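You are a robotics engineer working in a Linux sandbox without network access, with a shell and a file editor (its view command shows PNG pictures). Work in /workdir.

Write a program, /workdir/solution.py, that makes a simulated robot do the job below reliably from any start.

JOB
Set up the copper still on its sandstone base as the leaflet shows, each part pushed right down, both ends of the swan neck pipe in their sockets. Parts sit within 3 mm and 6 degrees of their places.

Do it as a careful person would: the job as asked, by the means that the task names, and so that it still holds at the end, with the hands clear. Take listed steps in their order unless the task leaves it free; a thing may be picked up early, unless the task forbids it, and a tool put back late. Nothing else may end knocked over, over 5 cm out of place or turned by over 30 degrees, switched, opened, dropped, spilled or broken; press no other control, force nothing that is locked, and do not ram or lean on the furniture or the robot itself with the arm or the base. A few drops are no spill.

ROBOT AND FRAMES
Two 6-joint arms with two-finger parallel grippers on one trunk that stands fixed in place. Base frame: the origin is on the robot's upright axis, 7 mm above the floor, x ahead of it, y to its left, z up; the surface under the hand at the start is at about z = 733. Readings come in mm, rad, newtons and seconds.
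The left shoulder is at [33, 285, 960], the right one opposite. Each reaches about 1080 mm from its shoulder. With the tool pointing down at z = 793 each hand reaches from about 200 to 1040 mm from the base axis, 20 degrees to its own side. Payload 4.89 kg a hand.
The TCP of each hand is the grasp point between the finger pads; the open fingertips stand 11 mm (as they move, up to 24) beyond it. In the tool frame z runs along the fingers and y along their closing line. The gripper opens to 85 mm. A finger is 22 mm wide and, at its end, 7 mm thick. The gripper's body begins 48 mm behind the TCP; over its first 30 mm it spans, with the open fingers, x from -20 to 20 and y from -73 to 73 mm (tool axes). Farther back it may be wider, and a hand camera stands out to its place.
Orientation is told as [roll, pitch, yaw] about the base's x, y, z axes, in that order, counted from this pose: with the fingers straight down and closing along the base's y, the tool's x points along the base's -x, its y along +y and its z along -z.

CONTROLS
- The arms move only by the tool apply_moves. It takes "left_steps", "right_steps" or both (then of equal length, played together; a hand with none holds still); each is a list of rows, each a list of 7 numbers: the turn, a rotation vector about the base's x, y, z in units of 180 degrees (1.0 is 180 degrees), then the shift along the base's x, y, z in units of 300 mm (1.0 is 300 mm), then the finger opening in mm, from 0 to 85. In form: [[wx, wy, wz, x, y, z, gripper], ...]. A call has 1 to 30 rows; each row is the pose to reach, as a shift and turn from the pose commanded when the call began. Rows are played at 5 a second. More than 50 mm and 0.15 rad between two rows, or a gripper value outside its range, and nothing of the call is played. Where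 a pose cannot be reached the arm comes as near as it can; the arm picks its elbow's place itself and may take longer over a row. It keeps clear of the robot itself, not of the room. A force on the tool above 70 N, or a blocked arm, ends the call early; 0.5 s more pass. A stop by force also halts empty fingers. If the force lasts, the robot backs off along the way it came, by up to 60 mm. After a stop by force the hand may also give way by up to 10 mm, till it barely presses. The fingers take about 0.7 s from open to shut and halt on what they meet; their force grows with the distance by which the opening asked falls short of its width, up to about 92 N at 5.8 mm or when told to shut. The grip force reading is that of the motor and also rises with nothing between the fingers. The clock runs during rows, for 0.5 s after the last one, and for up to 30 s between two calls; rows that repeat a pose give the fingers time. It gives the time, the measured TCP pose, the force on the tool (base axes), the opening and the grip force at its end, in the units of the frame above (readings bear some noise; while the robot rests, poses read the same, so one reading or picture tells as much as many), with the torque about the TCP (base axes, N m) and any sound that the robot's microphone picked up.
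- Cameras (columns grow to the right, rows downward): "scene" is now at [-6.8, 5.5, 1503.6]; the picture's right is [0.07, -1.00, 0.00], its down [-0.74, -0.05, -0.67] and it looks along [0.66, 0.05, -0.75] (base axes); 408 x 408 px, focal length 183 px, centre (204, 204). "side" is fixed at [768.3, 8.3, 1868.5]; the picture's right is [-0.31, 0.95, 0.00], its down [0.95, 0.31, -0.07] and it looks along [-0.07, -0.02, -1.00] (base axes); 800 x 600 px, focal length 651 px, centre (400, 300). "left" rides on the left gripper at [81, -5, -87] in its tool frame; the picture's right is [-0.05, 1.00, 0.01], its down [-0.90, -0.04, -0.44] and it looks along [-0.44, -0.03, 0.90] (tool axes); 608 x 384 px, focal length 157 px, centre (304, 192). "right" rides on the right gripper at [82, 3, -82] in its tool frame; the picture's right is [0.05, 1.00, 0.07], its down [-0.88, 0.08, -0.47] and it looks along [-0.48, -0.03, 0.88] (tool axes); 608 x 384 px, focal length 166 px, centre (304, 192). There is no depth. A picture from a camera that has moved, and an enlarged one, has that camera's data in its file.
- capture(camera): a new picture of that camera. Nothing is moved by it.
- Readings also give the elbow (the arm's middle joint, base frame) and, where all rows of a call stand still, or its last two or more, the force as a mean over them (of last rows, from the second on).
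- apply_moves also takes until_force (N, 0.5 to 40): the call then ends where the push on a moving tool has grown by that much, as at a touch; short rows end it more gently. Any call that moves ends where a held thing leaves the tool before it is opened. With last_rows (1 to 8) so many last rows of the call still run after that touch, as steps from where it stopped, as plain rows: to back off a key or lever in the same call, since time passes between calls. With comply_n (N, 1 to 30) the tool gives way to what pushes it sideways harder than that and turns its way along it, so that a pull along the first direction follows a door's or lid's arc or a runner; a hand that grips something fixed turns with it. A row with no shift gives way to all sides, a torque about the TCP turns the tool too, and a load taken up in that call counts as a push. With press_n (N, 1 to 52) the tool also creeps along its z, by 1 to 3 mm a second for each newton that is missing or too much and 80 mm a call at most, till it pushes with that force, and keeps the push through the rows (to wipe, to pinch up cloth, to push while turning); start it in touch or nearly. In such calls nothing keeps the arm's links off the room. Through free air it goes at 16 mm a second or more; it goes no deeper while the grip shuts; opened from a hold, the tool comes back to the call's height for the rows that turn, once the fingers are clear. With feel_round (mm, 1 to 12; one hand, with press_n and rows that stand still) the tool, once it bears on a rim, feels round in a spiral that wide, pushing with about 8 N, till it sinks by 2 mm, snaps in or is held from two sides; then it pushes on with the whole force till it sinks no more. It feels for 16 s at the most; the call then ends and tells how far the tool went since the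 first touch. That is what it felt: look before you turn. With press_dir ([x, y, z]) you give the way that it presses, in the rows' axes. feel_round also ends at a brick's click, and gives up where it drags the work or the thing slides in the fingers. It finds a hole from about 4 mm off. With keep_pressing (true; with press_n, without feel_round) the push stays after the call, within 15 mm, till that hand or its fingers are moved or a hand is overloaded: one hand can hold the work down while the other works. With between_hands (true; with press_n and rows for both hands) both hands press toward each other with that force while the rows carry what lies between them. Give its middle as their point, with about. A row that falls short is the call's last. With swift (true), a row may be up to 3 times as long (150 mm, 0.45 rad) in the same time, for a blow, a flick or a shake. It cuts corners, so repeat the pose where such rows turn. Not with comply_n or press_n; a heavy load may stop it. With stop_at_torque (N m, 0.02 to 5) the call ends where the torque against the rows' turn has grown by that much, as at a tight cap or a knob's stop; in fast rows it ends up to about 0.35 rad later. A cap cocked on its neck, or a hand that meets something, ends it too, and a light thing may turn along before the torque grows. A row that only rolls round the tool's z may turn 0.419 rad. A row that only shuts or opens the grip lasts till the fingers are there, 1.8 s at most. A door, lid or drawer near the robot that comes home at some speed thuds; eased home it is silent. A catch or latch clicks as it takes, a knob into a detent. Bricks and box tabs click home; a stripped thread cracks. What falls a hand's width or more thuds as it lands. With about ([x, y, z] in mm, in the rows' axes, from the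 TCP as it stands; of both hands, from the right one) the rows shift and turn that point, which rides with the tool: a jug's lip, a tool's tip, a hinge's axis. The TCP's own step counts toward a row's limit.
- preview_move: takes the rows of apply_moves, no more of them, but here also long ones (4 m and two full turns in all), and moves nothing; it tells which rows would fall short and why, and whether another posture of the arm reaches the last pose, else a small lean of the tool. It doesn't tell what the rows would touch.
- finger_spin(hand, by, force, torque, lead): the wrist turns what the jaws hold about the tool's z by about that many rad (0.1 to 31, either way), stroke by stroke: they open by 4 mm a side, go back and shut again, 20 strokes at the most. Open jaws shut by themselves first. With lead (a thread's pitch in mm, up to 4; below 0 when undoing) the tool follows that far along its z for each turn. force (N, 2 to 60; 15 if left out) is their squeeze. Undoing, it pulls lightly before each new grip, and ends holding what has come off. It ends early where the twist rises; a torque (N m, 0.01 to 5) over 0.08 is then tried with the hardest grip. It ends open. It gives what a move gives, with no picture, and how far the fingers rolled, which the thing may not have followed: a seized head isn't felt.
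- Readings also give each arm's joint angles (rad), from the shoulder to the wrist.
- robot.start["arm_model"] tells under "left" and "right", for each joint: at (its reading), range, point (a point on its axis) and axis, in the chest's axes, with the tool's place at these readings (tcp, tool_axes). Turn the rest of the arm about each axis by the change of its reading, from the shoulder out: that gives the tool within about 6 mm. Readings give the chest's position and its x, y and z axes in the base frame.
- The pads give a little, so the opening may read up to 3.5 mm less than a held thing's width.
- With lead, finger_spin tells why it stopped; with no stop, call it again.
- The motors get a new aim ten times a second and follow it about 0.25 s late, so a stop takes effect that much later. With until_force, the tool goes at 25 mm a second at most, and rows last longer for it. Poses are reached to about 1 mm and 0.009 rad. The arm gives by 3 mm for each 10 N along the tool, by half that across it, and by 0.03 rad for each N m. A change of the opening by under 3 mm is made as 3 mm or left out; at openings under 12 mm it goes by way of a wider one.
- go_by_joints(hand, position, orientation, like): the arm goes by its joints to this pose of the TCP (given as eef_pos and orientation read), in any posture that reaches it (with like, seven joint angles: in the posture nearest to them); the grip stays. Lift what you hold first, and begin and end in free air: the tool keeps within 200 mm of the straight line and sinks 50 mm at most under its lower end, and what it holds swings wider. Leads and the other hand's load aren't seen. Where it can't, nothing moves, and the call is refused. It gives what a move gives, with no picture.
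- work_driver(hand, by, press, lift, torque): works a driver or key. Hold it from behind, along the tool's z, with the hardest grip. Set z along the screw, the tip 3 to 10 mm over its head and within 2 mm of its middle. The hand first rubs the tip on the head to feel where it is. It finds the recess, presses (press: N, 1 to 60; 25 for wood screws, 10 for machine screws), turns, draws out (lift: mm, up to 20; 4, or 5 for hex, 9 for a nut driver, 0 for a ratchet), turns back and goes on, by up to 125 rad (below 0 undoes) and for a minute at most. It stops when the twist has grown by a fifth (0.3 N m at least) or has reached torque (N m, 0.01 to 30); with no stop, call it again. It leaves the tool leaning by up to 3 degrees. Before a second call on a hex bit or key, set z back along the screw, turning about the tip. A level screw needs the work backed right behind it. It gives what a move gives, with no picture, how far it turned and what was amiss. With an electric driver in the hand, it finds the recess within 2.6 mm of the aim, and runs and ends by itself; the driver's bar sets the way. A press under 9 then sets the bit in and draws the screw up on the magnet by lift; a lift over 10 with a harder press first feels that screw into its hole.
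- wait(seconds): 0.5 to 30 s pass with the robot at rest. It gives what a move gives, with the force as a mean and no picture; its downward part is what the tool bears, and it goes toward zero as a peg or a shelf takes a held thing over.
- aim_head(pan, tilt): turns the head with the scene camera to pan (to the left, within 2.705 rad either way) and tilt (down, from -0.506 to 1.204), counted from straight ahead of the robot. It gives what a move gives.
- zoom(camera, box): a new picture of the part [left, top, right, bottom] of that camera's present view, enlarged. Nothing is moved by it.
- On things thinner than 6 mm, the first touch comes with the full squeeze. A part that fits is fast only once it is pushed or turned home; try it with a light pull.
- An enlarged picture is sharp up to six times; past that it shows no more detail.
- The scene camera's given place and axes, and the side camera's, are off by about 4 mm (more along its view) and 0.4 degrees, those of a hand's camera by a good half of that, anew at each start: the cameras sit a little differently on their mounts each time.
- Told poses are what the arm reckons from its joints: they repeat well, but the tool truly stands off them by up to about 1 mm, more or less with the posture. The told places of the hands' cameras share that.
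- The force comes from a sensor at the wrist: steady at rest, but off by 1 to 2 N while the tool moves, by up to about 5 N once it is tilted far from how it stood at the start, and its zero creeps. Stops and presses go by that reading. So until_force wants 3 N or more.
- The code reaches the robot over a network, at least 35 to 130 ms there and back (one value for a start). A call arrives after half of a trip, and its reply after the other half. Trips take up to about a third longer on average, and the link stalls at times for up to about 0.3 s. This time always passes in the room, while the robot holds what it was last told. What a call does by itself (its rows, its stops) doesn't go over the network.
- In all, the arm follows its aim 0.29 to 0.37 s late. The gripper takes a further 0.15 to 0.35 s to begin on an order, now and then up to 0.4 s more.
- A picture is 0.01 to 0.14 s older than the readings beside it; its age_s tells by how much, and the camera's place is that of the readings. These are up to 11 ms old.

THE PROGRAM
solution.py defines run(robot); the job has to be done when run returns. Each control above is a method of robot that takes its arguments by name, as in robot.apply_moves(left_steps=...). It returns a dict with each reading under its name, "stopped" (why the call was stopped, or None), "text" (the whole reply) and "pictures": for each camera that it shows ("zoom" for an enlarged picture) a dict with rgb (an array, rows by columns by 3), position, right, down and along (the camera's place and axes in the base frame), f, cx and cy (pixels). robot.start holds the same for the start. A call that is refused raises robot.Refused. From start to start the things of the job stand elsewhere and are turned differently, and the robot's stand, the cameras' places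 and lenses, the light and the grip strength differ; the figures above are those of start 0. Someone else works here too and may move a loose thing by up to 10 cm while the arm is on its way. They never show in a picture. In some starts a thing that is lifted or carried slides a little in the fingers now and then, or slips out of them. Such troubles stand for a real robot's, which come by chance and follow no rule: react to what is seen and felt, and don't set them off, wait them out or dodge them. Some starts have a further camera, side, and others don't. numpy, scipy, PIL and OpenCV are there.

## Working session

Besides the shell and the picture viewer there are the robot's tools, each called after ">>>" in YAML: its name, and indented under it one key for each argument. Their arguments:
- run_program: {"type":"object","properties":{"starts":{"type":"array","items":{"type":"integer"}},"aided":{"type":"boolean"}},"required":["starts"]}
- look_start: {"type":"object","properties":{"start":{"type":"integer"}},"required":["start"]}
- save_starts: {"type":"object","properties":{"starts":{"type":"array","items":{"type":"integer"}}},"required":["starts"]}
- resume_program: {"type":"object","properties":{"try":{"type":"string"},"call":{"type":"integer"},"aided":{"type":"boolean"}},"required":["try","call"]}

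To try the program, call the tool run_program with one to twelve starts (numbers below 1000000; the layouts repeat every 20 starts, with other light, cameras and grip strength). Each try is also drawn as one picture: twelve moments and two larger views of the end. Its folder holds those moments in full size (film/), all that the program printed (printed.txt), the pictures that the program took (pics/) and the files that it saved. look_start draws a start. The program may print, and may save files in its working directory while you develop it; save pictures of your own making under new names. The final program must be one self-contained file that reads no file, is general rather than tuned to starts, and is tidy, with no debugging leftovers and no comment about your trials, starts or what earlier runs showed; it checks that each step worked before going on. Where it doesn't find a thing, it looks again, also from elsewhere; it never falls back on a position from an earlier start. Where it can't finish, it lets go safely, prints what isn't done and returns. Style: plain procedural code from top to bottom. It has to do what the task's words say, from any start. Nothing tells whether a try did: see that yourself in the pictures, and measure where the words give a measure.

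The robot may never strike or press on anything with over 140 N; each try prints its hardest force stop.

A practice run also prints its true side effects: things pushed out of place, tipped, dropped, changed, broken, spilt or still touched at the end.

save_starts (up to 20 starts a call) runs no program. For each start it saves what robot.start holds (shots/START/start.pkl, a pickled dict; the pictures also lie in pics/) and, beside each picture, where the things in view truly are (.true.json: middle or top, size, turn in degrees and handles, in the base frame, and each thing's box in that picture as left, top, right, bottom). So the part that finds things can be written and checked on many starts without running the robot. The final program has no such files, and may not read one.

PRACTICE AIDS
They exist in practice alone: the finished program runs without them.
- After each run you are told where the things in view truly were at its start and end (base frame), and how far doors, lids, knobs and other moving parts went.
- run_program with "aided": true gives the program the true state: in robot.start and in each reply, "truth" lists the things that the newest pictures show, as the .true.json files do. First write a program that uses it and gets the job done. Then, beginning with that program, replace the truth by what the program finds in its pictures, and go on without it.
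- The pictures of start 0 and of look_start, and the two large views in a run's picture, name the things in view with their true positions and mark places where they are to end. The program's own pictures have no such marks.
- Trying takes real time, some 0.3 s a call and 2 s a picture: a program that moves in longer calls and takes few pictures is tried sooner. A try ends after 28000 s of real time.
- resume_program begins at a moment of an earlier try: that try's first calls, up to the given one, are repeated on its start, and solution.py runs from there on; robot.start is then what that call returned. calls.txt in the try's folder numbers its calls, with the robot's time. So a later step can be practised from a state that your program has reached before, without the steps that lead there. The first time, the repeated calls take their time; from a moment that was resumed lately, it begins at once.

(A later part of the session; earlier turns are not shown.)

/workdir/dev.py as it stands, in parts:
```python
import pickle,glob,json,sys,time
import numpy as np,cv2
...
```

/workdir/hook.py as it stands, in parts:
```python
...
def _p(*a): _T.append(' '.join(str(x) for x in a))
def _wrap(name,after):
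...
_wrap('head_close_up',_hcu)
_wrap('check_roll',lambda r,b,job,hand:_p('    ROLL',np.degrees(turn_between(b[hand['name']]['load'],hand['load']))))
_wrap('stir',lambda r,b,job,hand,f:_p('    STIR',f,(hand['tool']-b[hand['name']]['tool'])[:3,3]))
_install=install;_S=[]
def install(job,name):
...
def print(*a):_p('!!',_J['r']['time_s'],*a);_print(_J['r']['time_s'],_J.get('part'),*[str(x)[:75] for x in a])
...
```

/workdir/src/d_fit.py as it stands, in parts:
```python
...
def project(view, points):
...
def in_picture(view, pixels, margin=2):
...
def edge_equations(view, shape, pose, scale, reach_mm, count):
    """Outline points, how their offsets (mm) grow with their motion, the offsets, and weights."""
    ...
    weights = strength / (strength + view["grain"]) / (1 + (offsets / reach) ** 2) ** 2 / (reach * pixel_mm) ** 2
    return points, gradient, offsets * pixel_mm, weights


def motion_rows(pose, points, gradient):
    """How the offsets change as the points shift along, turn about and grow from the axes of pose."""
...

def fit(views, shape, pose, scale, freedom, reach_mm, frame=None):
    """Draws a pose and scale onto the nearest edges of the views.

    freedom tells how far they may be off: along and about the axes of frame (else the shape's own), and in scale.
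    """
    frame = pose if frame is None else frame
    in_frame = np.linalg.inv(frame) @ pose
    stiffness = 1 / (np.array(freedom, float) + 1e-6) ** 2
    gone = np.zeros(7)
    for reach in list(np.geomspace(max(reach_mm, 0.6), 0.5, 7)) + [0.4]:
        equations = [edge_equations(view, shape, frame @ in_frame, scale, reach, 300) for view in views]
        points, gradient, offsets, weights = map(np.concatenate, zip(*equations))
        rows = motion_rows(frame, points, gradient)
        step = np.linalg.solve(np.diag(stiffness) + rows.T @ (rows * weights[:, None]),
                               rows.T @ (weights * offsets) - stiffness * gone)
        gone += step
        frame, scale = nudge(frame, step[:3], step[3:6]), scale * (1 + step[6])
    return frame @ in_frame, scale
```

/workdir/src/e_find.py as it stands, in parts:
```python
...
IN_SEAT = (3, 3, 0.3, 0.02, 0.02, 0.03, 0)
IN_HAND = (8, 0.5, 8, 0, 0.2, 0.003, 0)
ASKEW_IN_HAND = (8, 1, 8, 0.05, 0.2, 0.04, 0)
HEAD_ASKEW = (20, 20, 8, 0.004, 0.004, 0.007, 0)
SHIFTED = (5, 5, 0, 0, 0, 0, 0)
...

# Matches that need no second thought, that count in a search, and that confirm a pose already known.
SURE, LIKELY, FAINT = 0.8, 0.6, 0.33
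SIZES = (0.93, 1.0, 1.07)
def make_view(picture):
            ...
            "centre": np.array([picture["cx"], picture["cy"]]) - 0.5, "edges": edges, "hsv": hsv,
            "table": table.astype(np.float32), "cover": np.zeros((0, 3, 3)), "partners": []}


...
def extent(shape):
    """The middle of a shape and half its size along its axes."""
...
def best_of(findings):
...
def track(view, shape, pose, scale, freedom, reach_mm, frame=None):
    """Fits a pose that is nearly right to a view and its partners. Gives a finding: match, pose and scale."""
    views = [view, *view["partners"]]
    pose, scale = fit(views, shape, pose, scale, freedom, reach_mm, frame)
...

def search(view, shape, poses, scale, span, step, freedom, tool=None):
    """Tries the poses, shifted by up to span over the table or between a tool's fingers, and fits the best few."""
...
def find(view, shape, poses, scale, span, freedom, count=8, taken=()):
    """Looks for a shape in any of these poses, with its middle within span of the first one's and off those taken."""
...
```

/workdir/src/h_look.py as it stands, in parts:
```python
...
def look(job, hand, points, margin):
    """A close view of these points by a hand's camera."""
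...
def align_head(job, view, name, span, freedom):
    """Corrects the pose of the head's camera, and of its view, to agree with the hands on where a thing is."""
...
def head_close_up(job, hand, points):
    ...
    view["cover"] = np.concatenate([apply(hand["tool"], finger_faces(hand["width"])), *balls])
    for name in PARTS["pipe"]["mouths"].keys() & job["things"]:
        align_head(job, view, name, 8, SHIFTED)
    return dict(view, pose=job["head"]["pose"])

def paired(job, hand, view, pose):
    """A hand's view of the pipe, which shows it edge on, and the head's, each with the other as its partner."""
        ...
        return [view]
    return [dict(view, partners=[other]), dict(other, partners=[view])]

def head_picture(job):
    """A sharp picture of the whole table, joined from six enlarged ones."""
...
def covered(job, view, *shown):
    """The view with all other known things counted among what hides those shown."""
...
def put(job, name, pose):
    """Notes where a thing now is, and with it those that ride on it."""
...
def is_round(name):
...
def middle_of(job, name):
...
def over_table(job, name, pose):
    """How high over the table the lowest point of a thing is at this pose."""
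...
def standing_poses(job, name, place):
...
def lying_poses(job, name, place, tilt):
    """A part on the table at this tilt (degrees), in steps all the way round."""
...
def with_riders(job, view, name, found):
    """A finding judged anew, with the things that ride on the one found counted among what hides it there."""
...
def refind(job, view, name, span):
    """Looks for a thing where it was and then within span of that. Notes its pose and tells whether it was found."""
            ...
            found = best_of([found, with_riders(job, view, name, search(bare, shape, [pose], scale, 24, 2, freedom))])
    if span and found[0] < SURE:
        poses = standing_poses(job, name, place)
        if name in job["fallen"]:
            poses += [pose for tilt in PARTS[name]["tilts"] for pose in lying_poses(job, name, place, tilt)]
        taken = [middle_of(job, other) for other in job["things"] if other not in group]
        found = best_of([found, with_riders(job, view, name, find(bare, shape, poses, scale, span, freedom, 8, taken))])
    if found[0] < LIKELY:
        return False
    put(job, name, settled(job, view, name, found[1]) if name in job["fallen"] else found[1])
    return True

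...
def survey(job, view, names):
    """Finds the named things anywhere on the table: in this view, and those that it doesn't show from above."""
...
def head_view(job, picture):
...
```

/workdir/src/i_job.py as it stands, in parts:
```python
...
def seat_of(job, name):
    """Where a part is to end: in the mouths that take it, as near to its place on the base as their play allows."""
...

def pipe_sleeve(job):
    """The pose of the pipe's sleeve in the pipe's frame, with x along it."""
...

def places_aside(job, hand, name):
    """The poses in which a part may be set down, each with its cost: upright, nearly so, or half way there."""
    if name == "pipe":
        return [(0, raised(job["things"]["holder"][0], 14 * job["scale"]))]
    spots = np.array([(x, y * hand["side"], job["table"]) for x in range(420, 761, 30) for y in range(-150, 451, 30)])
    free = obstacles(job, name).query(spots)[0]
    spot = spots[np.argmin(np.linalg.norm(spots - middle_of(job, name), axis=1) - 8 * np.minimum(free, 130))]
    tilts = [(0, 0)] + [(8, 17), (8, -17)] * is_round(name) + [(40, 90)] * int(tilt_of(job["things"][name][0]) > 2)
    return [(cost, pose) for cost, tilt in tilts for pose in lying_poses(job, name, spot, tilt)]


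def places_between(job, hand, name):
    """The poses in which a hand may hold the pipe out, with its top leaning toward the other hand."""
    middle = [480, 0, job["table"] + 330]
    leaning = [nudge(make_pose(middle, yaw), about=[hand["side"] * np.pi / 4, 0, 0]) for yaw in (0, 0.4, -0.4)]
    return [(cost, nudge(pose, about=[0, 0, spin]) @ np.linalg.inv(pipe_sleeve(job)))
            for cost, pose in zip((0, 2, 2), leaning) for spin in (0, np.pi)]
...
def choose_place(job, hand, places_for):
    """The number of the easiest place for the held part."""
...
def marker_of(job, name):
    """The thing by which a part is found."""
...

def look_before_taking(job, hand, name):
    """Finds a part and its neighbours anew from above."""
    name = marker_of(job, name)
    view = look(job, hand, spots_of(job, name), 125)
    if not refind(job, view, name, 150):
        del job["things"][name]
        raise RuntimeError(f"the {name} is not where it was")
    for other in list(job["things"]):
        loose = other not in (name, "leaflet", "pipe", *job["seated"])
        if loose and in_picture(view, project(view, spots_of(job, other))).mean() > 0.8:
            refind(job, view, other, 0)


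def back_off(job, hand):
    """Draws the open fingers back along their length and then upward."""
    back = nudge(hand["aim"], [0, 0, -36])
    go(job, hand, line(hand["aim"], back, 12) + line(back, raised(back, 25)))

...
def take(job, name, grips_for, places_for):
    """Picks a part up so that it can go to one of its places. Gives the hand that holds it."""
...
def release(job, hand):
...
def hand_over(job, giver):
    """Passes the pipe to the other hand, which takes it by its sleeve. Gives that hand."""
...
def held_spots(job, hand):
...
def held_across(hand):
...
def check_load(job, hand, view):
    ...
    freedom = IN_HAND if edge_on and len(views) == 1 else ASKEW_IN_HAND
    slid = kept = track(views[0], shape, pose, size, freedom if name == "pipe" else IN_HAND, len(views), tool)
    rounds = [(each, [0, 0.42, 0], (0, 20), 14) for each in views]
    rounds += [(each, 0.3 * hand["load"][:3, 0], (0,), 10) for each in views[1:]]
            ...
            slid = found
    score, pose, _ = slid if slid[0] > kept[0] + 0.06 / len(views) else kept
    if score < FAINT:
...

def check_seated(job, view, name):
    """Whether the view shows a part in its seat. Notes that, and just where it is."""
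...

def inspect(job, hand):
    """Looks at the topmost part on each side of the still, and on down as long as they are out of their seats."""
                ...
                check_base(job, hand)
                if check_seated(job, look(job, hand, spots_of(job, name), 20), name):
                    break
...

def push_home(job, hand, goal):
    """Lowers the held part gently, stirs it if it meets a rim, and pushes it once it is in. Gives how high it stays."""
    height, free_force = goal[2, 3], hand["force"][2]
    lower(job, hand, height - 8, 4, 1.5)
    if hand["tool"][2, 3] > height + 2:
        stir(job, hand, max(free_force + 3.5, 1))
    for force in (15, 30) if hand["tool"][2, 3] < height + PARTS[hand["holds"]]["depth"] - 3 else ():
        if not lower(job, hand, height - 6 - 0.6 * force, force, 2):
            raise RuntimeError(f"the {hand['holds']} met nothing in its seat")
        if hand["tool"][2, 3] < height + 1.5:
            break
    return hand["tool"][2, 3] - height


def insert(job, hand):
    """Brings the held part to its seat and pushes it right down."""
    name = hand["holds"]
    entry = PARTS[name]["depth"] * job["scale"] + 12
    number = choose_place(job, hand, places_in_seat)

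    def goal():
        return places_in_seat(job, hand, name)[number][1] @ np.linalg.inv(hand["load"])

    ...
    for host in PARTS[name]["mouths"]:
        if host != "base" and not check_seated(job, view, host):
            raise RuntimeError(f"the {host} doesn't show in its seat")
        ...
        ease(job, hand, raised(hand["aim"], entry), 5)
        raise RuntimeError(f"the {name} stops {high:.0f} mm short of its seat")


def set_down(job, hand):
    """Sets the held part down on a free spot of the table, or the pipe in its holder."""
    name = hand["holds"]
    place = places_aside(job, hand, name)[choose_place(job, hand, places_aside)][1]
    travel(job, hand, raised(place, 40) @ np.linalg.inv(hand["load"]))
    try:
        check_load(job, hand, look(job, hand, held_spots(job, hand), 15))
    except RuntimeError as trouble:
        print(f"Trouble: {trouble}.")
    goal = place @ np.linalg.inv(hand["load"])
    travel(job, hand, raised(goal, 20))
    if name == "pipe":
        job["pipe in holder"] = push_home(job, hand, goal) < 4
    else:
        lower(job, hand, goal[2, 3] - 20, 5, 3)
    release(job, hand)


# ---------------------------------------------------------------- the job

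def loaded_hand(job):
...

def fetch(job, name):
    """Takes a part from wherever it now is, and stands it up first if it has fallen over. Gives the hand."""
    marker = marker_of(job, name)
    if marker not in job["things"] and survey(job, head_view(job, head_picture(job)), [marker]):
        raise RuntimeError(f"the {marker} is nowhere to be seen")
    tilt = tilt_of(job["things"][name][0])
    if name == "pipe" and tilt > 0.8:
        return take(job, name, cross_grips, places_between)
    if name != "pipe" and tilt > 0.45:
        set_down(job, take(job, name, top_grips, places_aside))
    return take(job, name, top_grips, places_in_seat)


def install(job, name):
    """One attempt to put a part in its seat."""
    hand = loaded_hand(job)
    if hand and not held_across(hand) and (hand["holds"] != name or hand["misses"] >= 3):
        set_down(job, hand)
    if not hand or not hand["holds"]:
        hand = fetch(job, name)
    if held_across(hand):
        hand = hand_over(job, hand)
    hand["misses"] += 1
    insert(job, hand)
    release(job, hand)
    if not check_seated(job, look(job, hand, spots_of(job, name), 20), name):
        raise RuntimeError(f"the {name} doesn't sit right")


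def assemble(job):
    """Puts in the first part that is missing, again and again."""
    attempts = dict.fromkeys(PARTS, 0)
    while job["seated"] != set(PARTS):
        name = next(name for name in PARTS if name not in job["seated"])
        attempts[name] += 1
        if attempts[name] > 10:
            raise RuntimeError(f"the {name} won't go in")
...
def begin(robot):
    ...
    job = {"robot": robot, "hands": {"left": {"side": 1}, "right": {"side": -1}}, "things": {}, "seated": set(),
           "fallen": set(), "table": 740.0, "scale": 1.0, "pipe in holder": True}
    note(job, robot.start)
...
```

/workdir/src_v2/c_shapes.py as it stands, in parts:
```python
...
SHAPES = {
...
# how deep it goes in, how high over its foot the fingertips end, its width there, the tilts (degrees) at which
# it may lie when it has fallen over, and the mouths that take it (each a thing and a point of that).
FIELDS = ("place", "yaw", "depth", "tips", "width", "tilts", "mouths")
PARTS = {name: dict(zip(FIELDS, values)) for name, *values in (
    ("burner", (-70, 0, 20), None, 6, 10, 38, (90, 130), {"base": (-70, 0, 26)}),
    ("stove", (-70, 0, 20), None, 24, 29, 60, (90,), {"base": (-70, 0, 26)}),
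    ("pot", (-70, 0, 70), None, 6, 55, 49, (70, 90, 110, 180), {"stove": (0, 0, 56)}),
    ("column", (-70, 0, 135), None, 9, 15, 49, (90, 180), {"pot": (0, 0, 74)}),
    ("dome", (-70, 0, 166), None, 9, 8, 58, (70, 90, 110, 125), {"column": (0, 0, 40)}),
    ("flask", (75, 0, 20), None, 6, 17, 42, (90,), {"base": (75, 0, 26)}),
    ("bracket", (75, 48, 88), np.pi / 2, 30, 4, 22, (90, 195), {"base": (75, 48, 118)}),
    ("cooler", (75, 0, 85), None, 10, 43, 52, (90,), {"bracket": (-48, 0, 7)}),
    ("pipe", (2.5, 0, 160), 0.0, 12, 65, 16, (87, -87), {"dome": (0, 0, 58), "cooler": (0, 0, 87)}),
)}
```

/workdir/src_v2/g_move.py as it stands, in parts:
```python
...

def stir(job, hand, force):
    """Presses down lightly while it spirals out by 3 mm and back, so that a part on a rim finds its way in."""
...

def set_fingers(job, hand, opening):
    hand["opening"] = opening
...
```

View /tmp/a.png

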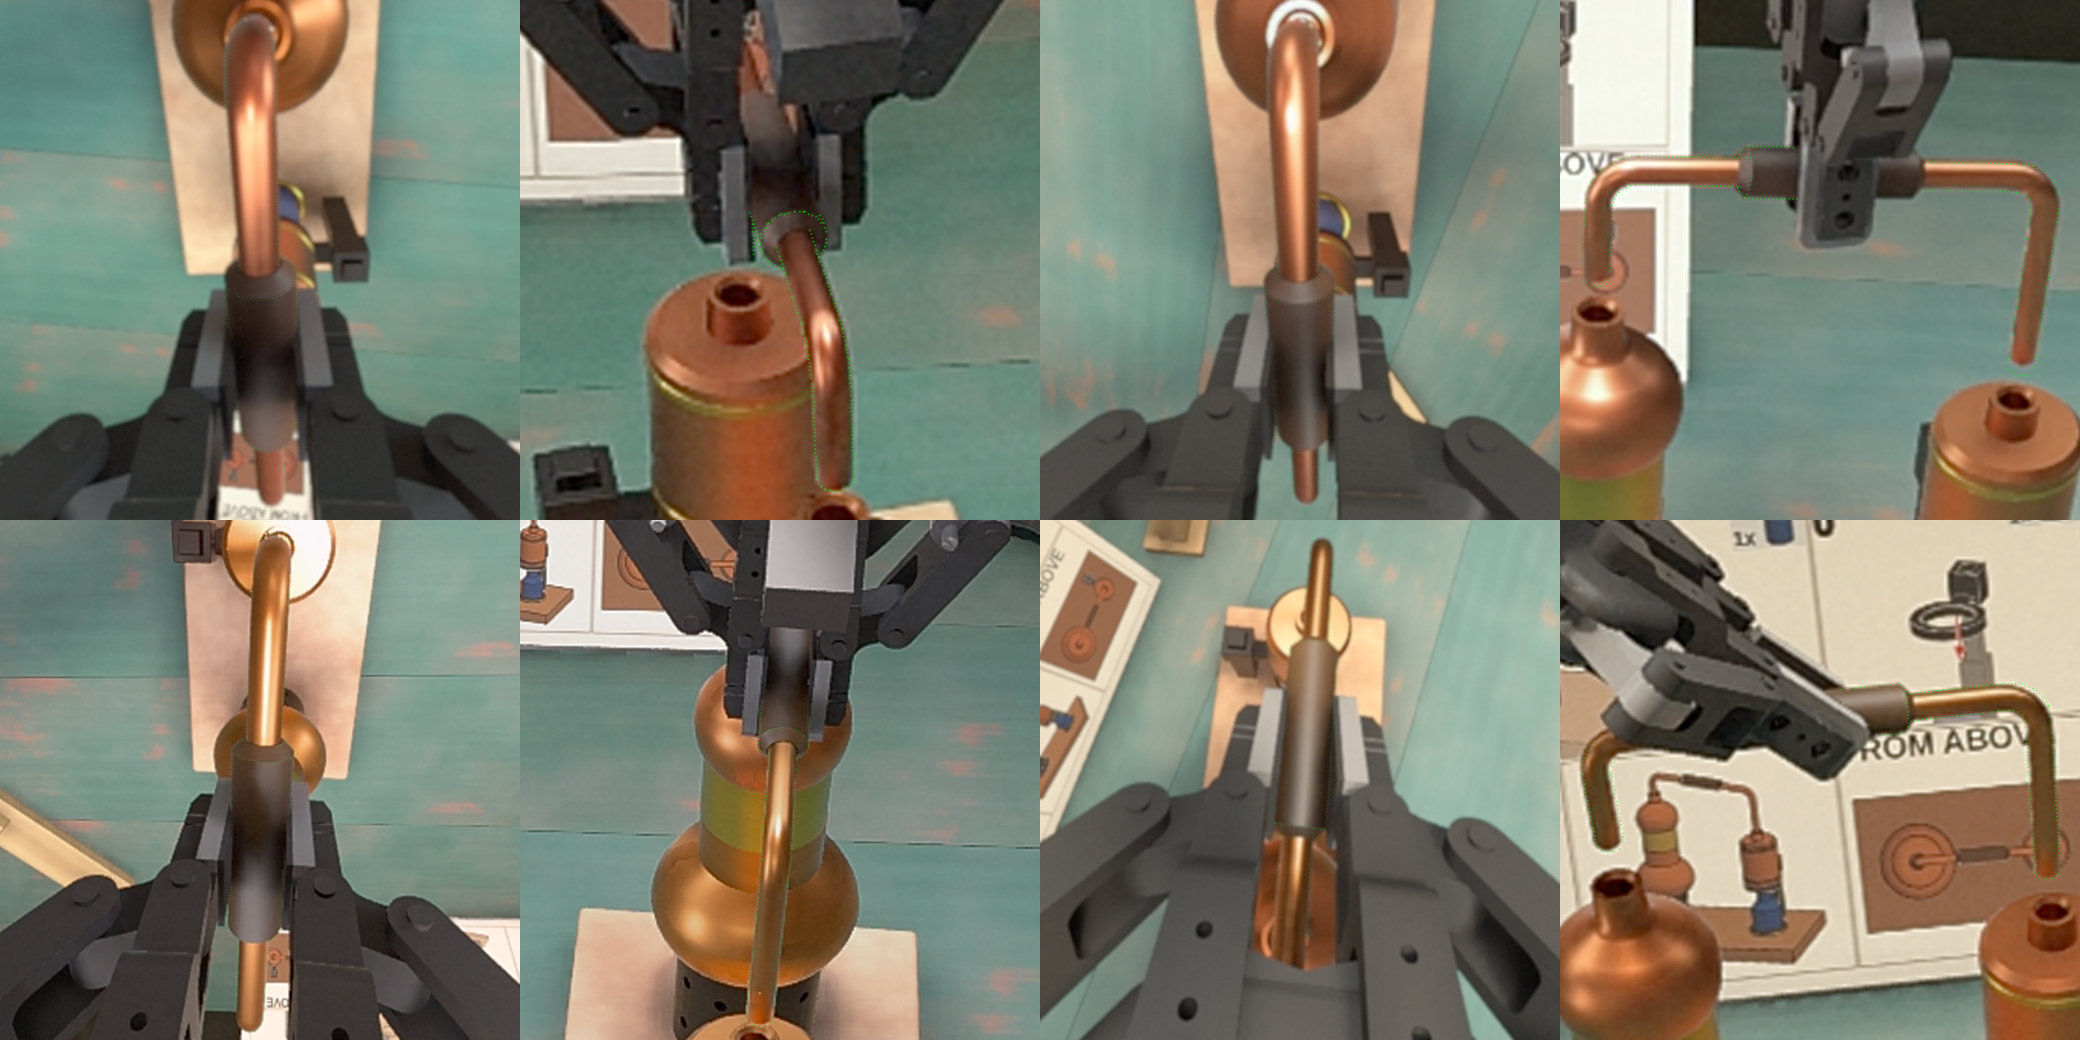

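```bash
cd /workdir && grep -H "HIGH pipe" runs/016*/trace.txt | cut -c10-; python3 - <<'E'
from sub import *
sub('d_fit.py','''    return points, gradient, offsets * pixel_mm, weights
''','''    return points, gradient, offsets * pixel_mm, weights * view["trust"]
''')
sub('e_find.py','"partners": []}','"partners": [], "trust": 1.0}')
sub('h_look.py','''    return [dict(view, partners=[other]), dict(other, partners=[view])]''','''    view = dict(view, trust=float(os.environ["TR"]))
    return [dict(view, partners=[other]), dict(other, partners=[view])]''')
E
sed -i 's/^import pickle/import os,pickle/' dev.py
export OMP_NUM_THREADS=1 OPENBLAS_NUM_THREADS=1; (TR=0.2 python3 ev3.py '016_start1*' > /tmp/e1 2>&1 &  TR=0.05 python3 ev3.py '016_start1*'  > /tmp/e2 2>&1; wait); cat /tmp/e1; echo; cat /tmp/e2
```

```text
start140/trace.txt:    HIGH pipe 0.2 403.9
start142/trace.txt:    HIGH pipe -0.1 332.9
start143/trace.txt:    HIGH pipe -0.2 369.7
start145/trace.txt:    HIGH pipe -1.2 367.3
start146/trace.txt:    HIGH pipe -0.7 336.9
start147/trace.txt:    HIGH pipe -0.3 323.1
start148/trace.txt:    HIGH pipe -1.1 326.9
start149/trace.txt:    HIGH pipe 0.3 312.6
016_start140 2.7s head shift [0.7 0.5 0. ] tips change [-1.9 -0.2  2.8] [-2.6 -0.1  1. ] | 12.4 1.1 1.8 1.2 0.8 28.7 
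016_start142 2.6s head shift [ 0.2 -0.9 -0. ] tips change [1.1 0.4 1.3] [ 1.7  0.7 -0.2] | 0.0 0.1 0.2 0.1 0.7 0.3 
016_start143 3.6s head shift [-0.7  0.7 -0. ] tips change [ 0.8 -1.  -0.3] [ 0.6 -1.4  0.9] | 0.1 0.1 0.8 0.9 0.3 0.7 
016_start145 3.7s head shift [0.6 0.6 0. ] tips change [-1.6  1.   2.8] [-3.5  0.7  2.8] | 0.7 5.8 0.4 0.7 0.1 0.1 
016_start146 3.0s head shift [-0.4 -0.4 -0. ] tips change [ 2.  -0.5 -0.9] [ 2.9 -1.   0.7] | 0.3 0.2 0.2 0.1 0.3 0.1 
016_start147 3.3s head shift [-0.2 -0.4  0. ] tips change [ 0.9 -0.8  0.5] [ 0.6 -1.   1. ] | 0.7 0.3 0.9 2.6 0.4 0.4 
016_start148 2.8s head shift [-0.4  0.5 -0. ] tips change [-1.3 -0.1  0. ] [-1.8  0.3  1.7] | 5.0 1.7 9.7 4.1 6.7 1.1 
016_start149 2.7s head shift [ 0.9  0.2 -0. ] tips change [0.8 0.5 0.3] [ 1.2  0.5 -0.4] | 1.4 0.0 0.0 0.8 0.0 0.0 
016_start150 3.2s head shift [ 0.2  1.6 -0. ] tips change [-1.7 -0.3  5.5] [-7.3 -1.4  3.2] | 7.4 0.6 7.1 1.8 7.5 2.5 

016_start140 2.5s head shift [0.7 0.5 0. ] tips change [-2.4 -0.1  3.2] [-3.4 -0.2  0.4] | 10.5 2.6 2.5 2.9 2.5 2.2 
016_start142 3.1s head shift [ 0.2 -0.9 -0. ] tips change [1.7 0.3 2. ] [ 2.9  0.8 -0.8] | 0.3 0.3 0.7 1.0 0.2 1.1 
016_start143 3.6s head shift [ 0.5  0.8 -0. ] tips change [ 1.6 -0.8  0.5] [ 0.5 -1.1  1.8] | 1.2 2.3 1.4 1.1 1.6 0.8 
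016_start145 3.4s head shift [0.6 0.6 0. ] tips change [1.  0.7 1.3] [ 1.4 -0.2  4. ] | 5.0 4.0 1.4 0.3 4.2 0.0 
016_start146 3.0s head shift [-0.4 -0.4 -0. ] tips change [ 2.7 -0.5 -1. ] [ 3.3 -1.   0.6] | 0.1 1.0 0.4 0.2 0.1 0.7 
016_start147 3.6s head shift [-0.2 -0.4  0. ] tips change [ 1.2 -0.8  0.7] [ 1.3 -1.   1.3] | 2.6 2.5 2.5 2.5 2.7 4.8 
016_start148 3.0s head shift [-0.4  0.5 -0. ] tips change [ 0.3 -0.1  3.1] [ 1.4 -0.3  0.1] | 40.4 0.3 3.5 61.9 16.7 4.4 
016_start149 3.2s head shift [ 0.9  0.2 -0. ] tips change [0.9 0.5 0.6] [ 1.4  0.6 -0.5] | 0.7 0.4 6.4 0.0 0.1 2.6 
016_start150 2.8s head shift [ 0.2  1.6 -0. ] tips change [2.1 0.8 3.8] [-1.2 -0.9  5.2] | 6.8 1.1 0.6 1.8 13.2 3.6 
```

```bash
cd /workdir && for p in burner stove pot column dome flask bracket cooler pipe; do echo -n "$p "; grep -h "HIGH $p" runs/016*/trace.txt | awk '$3<3{s+=$3;n++; if($3>m)m=$3; if($3<l)l=$3}END{print s/n,l,m}'; done; python3 - <<'E'
from sub import *
sub('d_fit.py','weights * view["trust"]','weights')
sub('e_find.py','"trust": 1.0','"play": 0')
cut('d_fit.py','def fit(',None,'''def fit(views, shape, pose, scale, freedom, reach_mm, frame=None):
    """Draws a pose and scale onto the nearest edges of the views, and shifts each view as far as its play allows.

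    freedom tells how far they may be off: along and about the axes of frame (else the shape's own), and in scale.
    """
    frame = pose if frame is None else frame
    in_frame = np.linalg.inv(frame) @ pose
    stiffness = 1 / (np.r_[freedom, np.repeat([view["play"] for view in views], 3)] + 1e-6) ** 2
    gone = np.zeros(len(stiffness))
    for reach in list(np.geomspace(max(reach_mm, 0.6), 0.5, 7)) + [0.4]:
        matrix, pull = np.diag(stiffness), -stiffness * gone
        for view, own in zip(views, np.eye(len(views))):
            points, gradient, offsets, weights = edge_equations(view, shape, frame @ in_frame, scale, reach, 300)
            rows = np.c_[motion_rows(frame, points, gradient), np.kron(own, -gradient)]
            matrix += rows.T @ (rows * weights[:, None])
            pull += rows.T @ (weights * offsets)
        step = np.linalg.solve(matrix, pull)
        gone += step
        frame, scale = nudge(frame, step[:3], step[3:6]), scale * (1 + step[6])
        for view, shift in zip(views, step[7:].reshape(-1, 3)):
            view["pose"] = make_pose(shift) @ view["pose"]
    return frame @ in_frame, scale
''')
sub('e_find.py','views = [view, *view["partners"]]','views = [dict(each) for each in (view, *view["partners"])]')
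sub('h_look.py','''    view = dict(view, trust=float(os.environ["TR"]))''','''    view, other = dict(view, play=float(os.environ["P1"])), dict(other, play=float(os.environ["P2"]))''')
sub('h_look.py','''    for name in PARTS["pipe"]["mouths"].keys() & job["things"]:
        align_head(job, view, name, 8, SHIFTED)
''','''    for name in ("cooler", "dome"):
        if name in job["things"]:
            align_head(job, view, name, 8, SHIFTED)
''')
sub('i_job.py','''freedom if name == "pipe" else IN_HAND, len(views), tool)''','''freedom if name == "pipe" else IN_HAND, len(views), tool)''')
E
export OMP_NUM_THREADS=1 OPENBLAS_NUM_THREADS=1; (P1=0.05 P2=0.15 python3 ev3.py '016_start1*' > /tmp/e1 2>&1 &  P1=0.15 P2=0.15 python3 ev3.py '016_start1*'  > /tmp/e2 2>&1; wait); cat /tmp/e1; echo; cat /tmp/e2
```

```text
burner 0.0333333 -0.4 0.4
stove -0.0166667 -0.3 0.4
pot -0.9 -2.9 
column -0.723077 -1.1 
dome -0.716667 -1.4 
flask 0.158333 -0.2 0.6
bracket 0.11 -0.3 0.8
cooler -0.477778 -0.8 
pipe -0.3875 -1.2 0.3
016_start140 2.6s head shift [0.7 0.5 0. ] tips change [-0.7  0.1  1.1] [-0.7  0.9  1.5] | 3.6 0.7 0.7 0.4 0.6 0.6 
016_start142 2.9s head shift [ 0.2 -0.9 -0. ] tips change [0.6 0.5 0.7] [ 0.9  0.6 -0. ] | 0.3 0.3 0.1 0.5 2.0 0.3 
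016_start143 2.6s head shift [-0.7  0.7 -0. ] tips change [ 0.2 -0.8 -0.2] [-0.2 -1.2  1.2] | 2.6 2.5 2.3 0.2 1.9 2.4 
016_start145 1.8s head shift [0.6 0.6 0. ] tips change [-0.7  1.1  2.2] [-1.7  0.8  2.6] | 1.6 0.3 0.2 1.0 1.0 0.8 
016_start146 1.9s head shift [-0.4 -0.4 -0. ] tips change [ 1.1 -0.3 -0.6] [ 2.1 -0.7  0.7] | 0.2 1.8 0.0 1.8 0.2 0.8 
016_start147 2.0s head shift [-0.2 -0.4  0. ] tips change [ 0.6 -0.8  0.1] [ 0.2 -0.9  0.5] | 0.1 0.1 0.4 0.2 0.1 0.1 
016_start148 1.6s head shift [-0.4  0.5 -0. ] tips change [-1.1 -0.   0.1] [-1.6  0.2  1.5] | 1.9 1.9 1.9 15.9 19.4 0.3 
016_start149 2.0s head shift [ 0.9  0.2 -0. ] tips change [0.7 0.3 0.2] [ 1.1  0.5 -0.7] | 0.5 0.0 1.2 0.1 0.7 0.9 
016_start150 1.6s head shift [ 0.2  1.6 -0. ] tips change [ 0.6 -0.1  3.5] [-0.5 -0.5  3.3] | 5.2 0.3 0.5 0.6 1.7 0.3 

016_start140 2.4s head shift [0.7 0.5 0. ] tips change [-0.6  0.1  0.9] [-0.5  1.2  1.8] | 29.4 0.1 1.3 0.3 0.9 1.0 
016_start142 2.9s head shift [ 0.2 -0.9 -0. ] tips change [0.6 0.5 0.7] [ 0.9  0.6 -0. ] | 0.4 1.2 0.1 0.0 2.0 1.3 
016_start143 2.8s head shift [-0.7  0.7 -0. ] tips change [ 0.1 -0.8 -0.2] [-0.3 -1.2  1.1] | 1.9 2.4 2.0 1.8 2.0 2.4 
016_start145 1.8s head shift [0.6 0.6 0. ] tips change [0.6 1.  2. ] [0.4 0.4 3.4] | 1.3 1.1 1.3 1.8 2.0 0.1 
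016_start146 2.0s head shift [-0.4 -0.4 -0. ] tips change [ 1.1 -0.4 -0.6] [ 2.1 -0.7  0.6] | 0.5 1.7 0.3 0.1 1.0 0.9 
016_start147 2.0s head shift [-0.2 -0.4  0. ] tips change [ 0.7 -0.8  0.2] [ 0.3 -0.9  0.6] | 0.2 1.3 0.1 0.2 0.1 0.1 
016_start148 1.6s head shift [-0.4  0.5 -0. ] tips change [-1.1  0.   0.1] [-1.6  0.2  1.5] | 8.6 0.0 2.0 3.6 9.6 4.7 
016_start149 1.8s head shift [ 0.9  0.2 -0. ] tips change [0.8 0.4 0.2] [ 1.1  0.5 -0.6] | 0.3 0.0 0.0 0.0 0.0 1.1 
016_start150 1.7s head shift [ 0.2  1.6 -0. ] tips change [-2.  -0.6  5. ] [-6.  -1.3  3. ] | 0.3 0.9 0.3 1.1 5.9 1.3 
```

```bash
cd /workdir && python3 - <<'E'
from sub import *
sub('h_look.py','''dict(view, play=float(os.environ["P1"])), dict(other, play=float(os.environ["P2"]))''','''dict(view, play=0.05), dict(other, play=0.15)''')
sub('e_find.py','''ASKEW_IN_HAND =''','''ROLLED_IN_HAND = (0.05, 0.5, 0.05, 0.05, 0.0005, 0.04, 0)
ASKEW_IN_HAND =''')
sub('i_job.py','''    slid = kept = track(views[0], shape, pose, size, freedom if name == "pipe" else IN_HAND, len(views), tool)
    rounds = [(each, [0, 0.42, 0], (0, 20), 14) for each in views]''','''    near = IN_HAND if name != "pipe" else ROLLED_IN_HAND if len(views) > 1 else freedom
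    slid = kept = track(views[0], shape, pose, size, near, len(views), tool)
    rounds = [(each, [0, 0.42, 0], (0, 20), 14) for each in views]''')
sub('i_job.py','kept[0] + 0.06 / len(views)','kept[0] + 0.06')
# places
sub('c_shapes.py','("pot", (-70, 0, 70)','("pot", (-70, 0.4, 69.3)')
sub('c_shapes.py','("column", (-70, 0, 135)','("column", (-70, 0.7, 134.3)')
sub('c_shapes.py','("dome", (-70, 0, 166)','("dome", (-70, 1, 165.3)')
sub('c_shapes.py','("cooler", (75, 0, 85)','("cooler", (75, 0.8, 84.4)')
sub('c_shapes.py','("pipe", (2.5, 0, 160)','("pipe", (2.5, 1.2, 160)')
sub('c_shapes.py','''(each a thing and a point of that).
''','''(each a thing and a point of that).
# The upper places lie a little toward the post, since the bracket sags away from it and takes the pipe along.
''')
cut('g_move.py','def stir','def set_fingers','''def feel_in(job, hand):
    """Has a part that bears on a rim feel round for its way in."""
    play(job, hand, [hand["aim"]] * 2, press_n=10, press_dir=[0, 0, -1], feel_round=5)
    hand["aim"] = hand["tool"]


''')
cut('i_job.py','def push_home','def insert','''def push_home(job, hand, goal):
    """Lowers the held part gently, feels its way in, and then pushes it. Gives how far it stays over its goal."""
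    height = goal[2, 3]
    lower(job, hand, height - 8, 4, 1.5)
    if hand["tool"][2, 3] > height + 2:
        feel_in(job, hand)
    for force in (15, 30) if hand["tool"][2, 3] < height + PARTS[hand["holds"]]["depth"] - 3 else ():
        if not lower(job, hand, height - 6 - 0.6 * force, force, 2):
            raise RuntimeError(f"the {hand['holds']} met nothing in its seat")
        if hand["tool"][2, 3] < height + 1.5:
            break
    return hand["tool"][2, 3] - height


def centre(job, hand):
    """Slides the held part within the play of its seat, and of those below it, to its place."""
    off = off_place(job, hand["holds"], hand["tool"] @ hand["load"])
    if hand["holds"] != "bracket" and np.linalg.norm(off) > 0.5:
        ease(job, hand, make_pose([0, 0, 0.3] - off) @ hand["aim"], 0.7)


''')
sub('i_job.py','''        raise RuntimeError(f"the {name} stops {high:.0f} mm short of its seat")
''','''        raise RuntimeError(f"the {name} stops {high:.0f} mm short of its seat")
    centre(job, hand)
''')
sub('i_job.py','''def pipe_sleeve(job):''','''def off_place(job, name, pose):
    """How far, sideways, the middle of a part at this pose is from where it belongs on the base."""
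    base, middle = job["things"]["base"][0], [0, 0, extent(SHAPES[name])[0][2] * job["scale"]]
    return (apply(pose, middle) - apply(base, job["scale"] * np.array(PARTS[name]["place"]))) * [1, 1, 0]


def pipe_sleeve(job):''')
cut('i_job.py','def check_seated','def inspect','''def check_seated(job, hand, view, name):
    """Whether a hand's view shows a part in its seat. Notes that, and just where it is."""
    shape, seat, scale = SHAPES[name], seat_of(job, name), job["scale"]
    view, pose = covered(job, view, name), at_height(job["things"][name][0], seat[2, 3])
    view = paired(job, hand, view, pose)[0] if name == "pipe" else view
    score, pose, _ = best_of([track(view, shape, pose, scale, IN_SEAT, 1.5),
                              search(view, shape, [pose, seat], scale, 5, 1, IN_SEAT)])
    if score > FAINT and distance(pose, seat) < 4 and tilt_of(pose) < 0.09:
        job["things"][name] = (pose, scale)
        job["seated"].add(name)
    else:
        job["seated"].discard(name)
    return name in job["seated"]


''')
sub('i_job.py','if check_seated(job, look(','if check_seated(job, hand, look(')
sub('i_job.py','not check_seated(job, view, host)','not check_seated(job, hand, view, host)')
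sub('i_job.py','''    if not check_seated(job, look(job, hand, spots_of(job, name), 20), name):
        raise RuntimeError(f"the {name} doesn't sit right")
''','''    if not check_seated(job, hand, look(job, hand, spots_of(job, name), 20), name):
        raise RuntimeError(f"the {name} doesn't sit right")
    off = np.linalg.norm(off_place(job, name, job["things"][name][0]))
    if off > 2.5 + PARTS[name]["place"][1] * (name in ("cooler", "pipe")) and job["attempts"][name] <= 3:
        job["seated"].discard(name)
        raise RuntimeError(f"the {name} sits {off:.1f} mm off its place")
''')
sub('i_job.py','''    attempts = dict.fromkeys(PARTS, 0)
''','')
sub('i_job.py','''        attempts[name] += 1
        if attempts[name] > 10:''','''        job["attempts"][name] += 1
        if job["attempts"][name] > 12:''')
sub('i_job.py','''"fallen": set(), "table": 740.0, "scale": 1.0, "pipe in holder": True}''','''"fallen": set(), "table": 740.0, "scale": 1.0, "pipe in holder": True, "empty": [],
           "attempts": dict.fromkeys(PARTS, 0)}''')
E
grep -n "fallen" src/*.py
```

```text
src/c_shapes.py:57:# it may lie when it has fallen over, and the mouths that take it (each a thing and a point of that).
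src/h_look.py:138:    """A fallen part's pose, moved along the line of sight onto the table or the base, if it is about that high."""
src/h_look.py:161:    bare, freedom = covered(job, view, *group), ANY_POSE if name in job["fallen"] else STANDING
src/h_look.py:170:        if name in job["fallen"]:
src/h_look.py:176:    put(job, name, settled(job, view, name, found[1]) if name in job["fallen"] else found[1])
src/i_job.py:186:    freedom = ANY_POSE if name in job["fallen"] else CLOSE_UP
src/i_job.py:201:    job["fallen"].add(name)
src/i_job.py:377:            job["fallen"].add(name)
src/i_job.py:387:    """Takes a part from wherever it now is, and stands it up first if it has fallen over. Gives the hand."""
src/i_job.py:442:           "fallen": set(), "table": 740.0, "scale": 1.0, "pipe in holder": True, "empty": [],
```

```bash
cd /workdir && python3 - <<'E'
from sub import *
for a,b in (('(-70, 0.4, 69.3)','(-70, 0, 69.3)'),('(-70, 0.7, 134.3)','(-70, 0, 134.3)'),('(-70, 1, 165.3)','(-70, 0, 165.3)'),('(75, 0.8, 84.4)','(75, 0, 84.4)'),('(2.5, 1.2, 160)','(2.5, 0, 160)')):sub('c_shapes.py',a,b)
sub('c_shapes.py','''# The upper places lie a little toward the post, since the bracket sags away from it and takes the pipe along.
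''','')
open('src/c_shapes.py','a').write('''
# The bracket sags away from its post and takes the pipe along, so the upper parts are left this far toward the post.
TOWARD_POST = {"pot": 0.4, "column": 0.7, "dome": 1.0, "cooler": 0.8, "pipe": 1.2}
''')
sub('i_job.py','''    off = off_place(job, hand["holds"], hand["tool"] @ hand["load"])
    if hand["holds"] != "bracket" and np.linalg.norm(off) > 0.5:
        ease(job, hand, make_pose([0, 0, 0.3] - off) @ hand["aim"], 0.7)''','''    name, base = hand["holds"], job["things"]["base"][0]
    shift = TOWARD_POST.get(name, 0) * base[:3, 1] - off_place(job, name, hand["tool"] @ hand["load"])
    if name != "bracket" and np.linalg.norm(shift) > 0.5:
        ease(job, hand, raised(make_pose(shift) @ hand["aim"], 0.3), 0.7)''')
sub('i_job.py','''off > 2.5 + PARTS[name]["place"][1] * (name in ("cooler", "pipe")) and''','off > 2.5 and')
cut('h_look.py','    if span and found[0] < SURE:','    put(job, name, settled','''    if span and found[0] < SURE:
        poses = standing_poses(job, name, place)
        if name in job["fallen"]:
            poses += [pose for tilt in PARTS[name]["tilts"] for pose in lying_poses(job, name, place, tilt)]
        taken = [middle_of(job, other) for other in job["things"] if other not in group] + job["empty"]
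        moved = with_riders(job, view, name, find(bare, shape, poses, scale, span, freedom, 8, taken))
        found = moved if moved[0] > max(found[0], LIKELY) else found
    if found[0] < (DIM if span else LIKELY):
        return False
''')
sub('e_find.py','''# Matches that need no second thought, that count in a search, and that confirm a pose already known.
SURE, LIKELY, FAINT = 0.8, 0.6, 0.33''','''# Matches that need no second thought, that count in a search, that count where the thing was if it shows nowhere
# else, and that confirm a pose already known.
SURE, LIKELY, DIM, FAINT = 0.8, 0.6, 0.4, 0.33''')
cut('i_job.py','def look_before_taking','def back_off','''def look_before_taking(job, hand, name):
    """Finds a part and its neighbours anew from above. Tells whether the part is there."""
    name = marker_of(job, name)
    view = look(job, hand, spots_of(job, name), 125)
    if not refind(job, view, name, 150):
        job["empty"].append(middle_of(job, name))
        del job["things"][name]
        return False
    for other in list(job["things"]):
        loose = other not in (name, "leaflet", "pipe", *job["seated"])
        if loose and in_picture(view, project(view, spots_of(job, other))).mean() > 0.8:
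            refind(job, view, other, 0)
    job["empty"].clear()
    return True


''')
sub('i_job.py','''        look_before_taking(job, hand, name)
''','''        if not look_before_taking(job, hand, name):
            hand["failed"].append(grip)
            raise RuntimeError(f"the {name} is not where it was")
''')
cut('i_job.py','def places_aside','def places_between','''def places_aside(job, hand, name):
    """The poses in which a part may be set down, each with its cost: upright, on the way there, or just as it hangs."""
    spots = np.array([(x, y * hand["side"], job["table"]) for x in range(420, 761, 30) for y in range(-150, 451, 30)])
    free = obstacles(job, name).query(spots)[0]
    spot = spots[np.argmin(np.linalg.norm(spots - middle_of(job, name), axis=1) - 8 * np.minimum(free, 130))]
    tilts = [(0, 0)] + [(8, 17), (8, -17)] * is_round(name) + [(40, 90)] * int(tilt_of(job["things"][name][0]) > 2)
    places = [(cost, pose) for cost, tilt in tilts for pose in lying_poses(job, name, spot, tilt)]
    if name == "pipe":
        places = [(0, raised(job["things"]["holder"][0], 14 * job["scale"]))]
    if hand["holds"]:
        hanging = tool_pose(spot, 0) @ hand["load"]
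        places.append((200, raised(hanging, 3 - over_table(job, name, hanging))))
    return places


''')
cut('i_job.py','def set_down','# ---------------------------------------------------------------- the job','''def set_down(job, hand):
    """Sets the held part down on a free spot of the table, or the pipe in its holder."""
    name = hand["holds"]
    cost, place = places_aside(job, hand, name)[choose_place(job, hand, places_aside)]
    travel(job, hand, raised(place, 40) @ np.linalg.inv(hand["load"]))
    try:
        check_load(job, hand, look(job, hand, held_spots(job, hand), 15))
    except RuntimeError as trouble:
        print(f"Trouble: {trouble}.")
    goal = place @ np.linalg.inv(hand["load"])
    come_down(job, hand, raised(goal, 25))
    if name == "pipe" and cost == 0:
        job["pipe in holder"] = push_home(job, hand, goal) < 4
    else:
        lower(job, hand, goal[2, 3] - 20, 5, 3)
    release(job, hand)


''')
cut('i_job.py','def fetch','    insert(job, hand)\n    release','''def fetch(job, name):
    """Takes a part from wherever it now is, and stands it up first if it has fallen over. Gives the hand."""
    marker = marker_of(job, name)
    if marker not in job["things"] and survey(job, head_view(job, head_picture(job)), [marker]):
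        job["empty"].clear()
        raise RuntimeError(f"the {marker} is nowhere to be seen")
    if name == "pipe" and tilt_of(job["things"][name][0]) > 0.8:
        return take(job, name, cross_grips, places_between)
    for _ in range(3):
        if name != "pipe" and tilt_of(job["things"][name][0]) > 0.45:
            set_down(job, take(job, name, top_grips, places_aside))
    return take(job, name, top_grips, places_in_seat)


def install(job, name):
    """One attempt to put a part in its seat."""
    hand = loaded_hand(job)
    if hand and (hand["holds"] != name or hand["misses"] >= 3):
        set_down(job, hand)
    if not hand or not hand["holds"]:
        hand = fetch(job, name)
    hand["misses"] += 1
    if held_across(hand):
        hand = hand_over(job, hand)
''')
s=open('hook.py').read()
s='\n'.join(l for l in s.split('\n') if "_wrap('check_roll'" not in l and "_wrap('stir'" not in l)
s=s.replace("_install=install","""_wrap('feel_in',lambda r,b,job,hand:_p('    FEEL',(hand['tool']-b[hand['name']]['tool'])[:3,3]))
_wrap('centre',lambda r,b,job,hand:_p('    CENTRE',(hand['tool']-b[hand['name']]['tool'])[:3,3]@job['things']['base'][0][:3,:3],np.subtract(hand['force'],b[hand['name']]['force'])))
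_wrap('check_seated',lambda r,b,job,hand,view,name:_p('    SEATED',name,r,off_place(job,name,job['things'][name][0])@job['things']['base'][0][:3,:2],f'tilt {np.degrees(tilt_of(job["things"][name][0])):.1f}'))
_install=install""")
open('hook.py','w').write(s)
E
./build.sh; python3 -c "import solution"; python3 ev.py 016_start144 | grep -A1 bracket
```

```text
bracket 8 med 0.53 LOW 0.5(016_144:54) 0.52(016_144:50) 0.53(016_144:42) 0.53(016_144:48) 0.53(016_144:56) 
     NEG 0.21(016_144:52) 0.12(016_144:56) 0.11(016_144:54)
```

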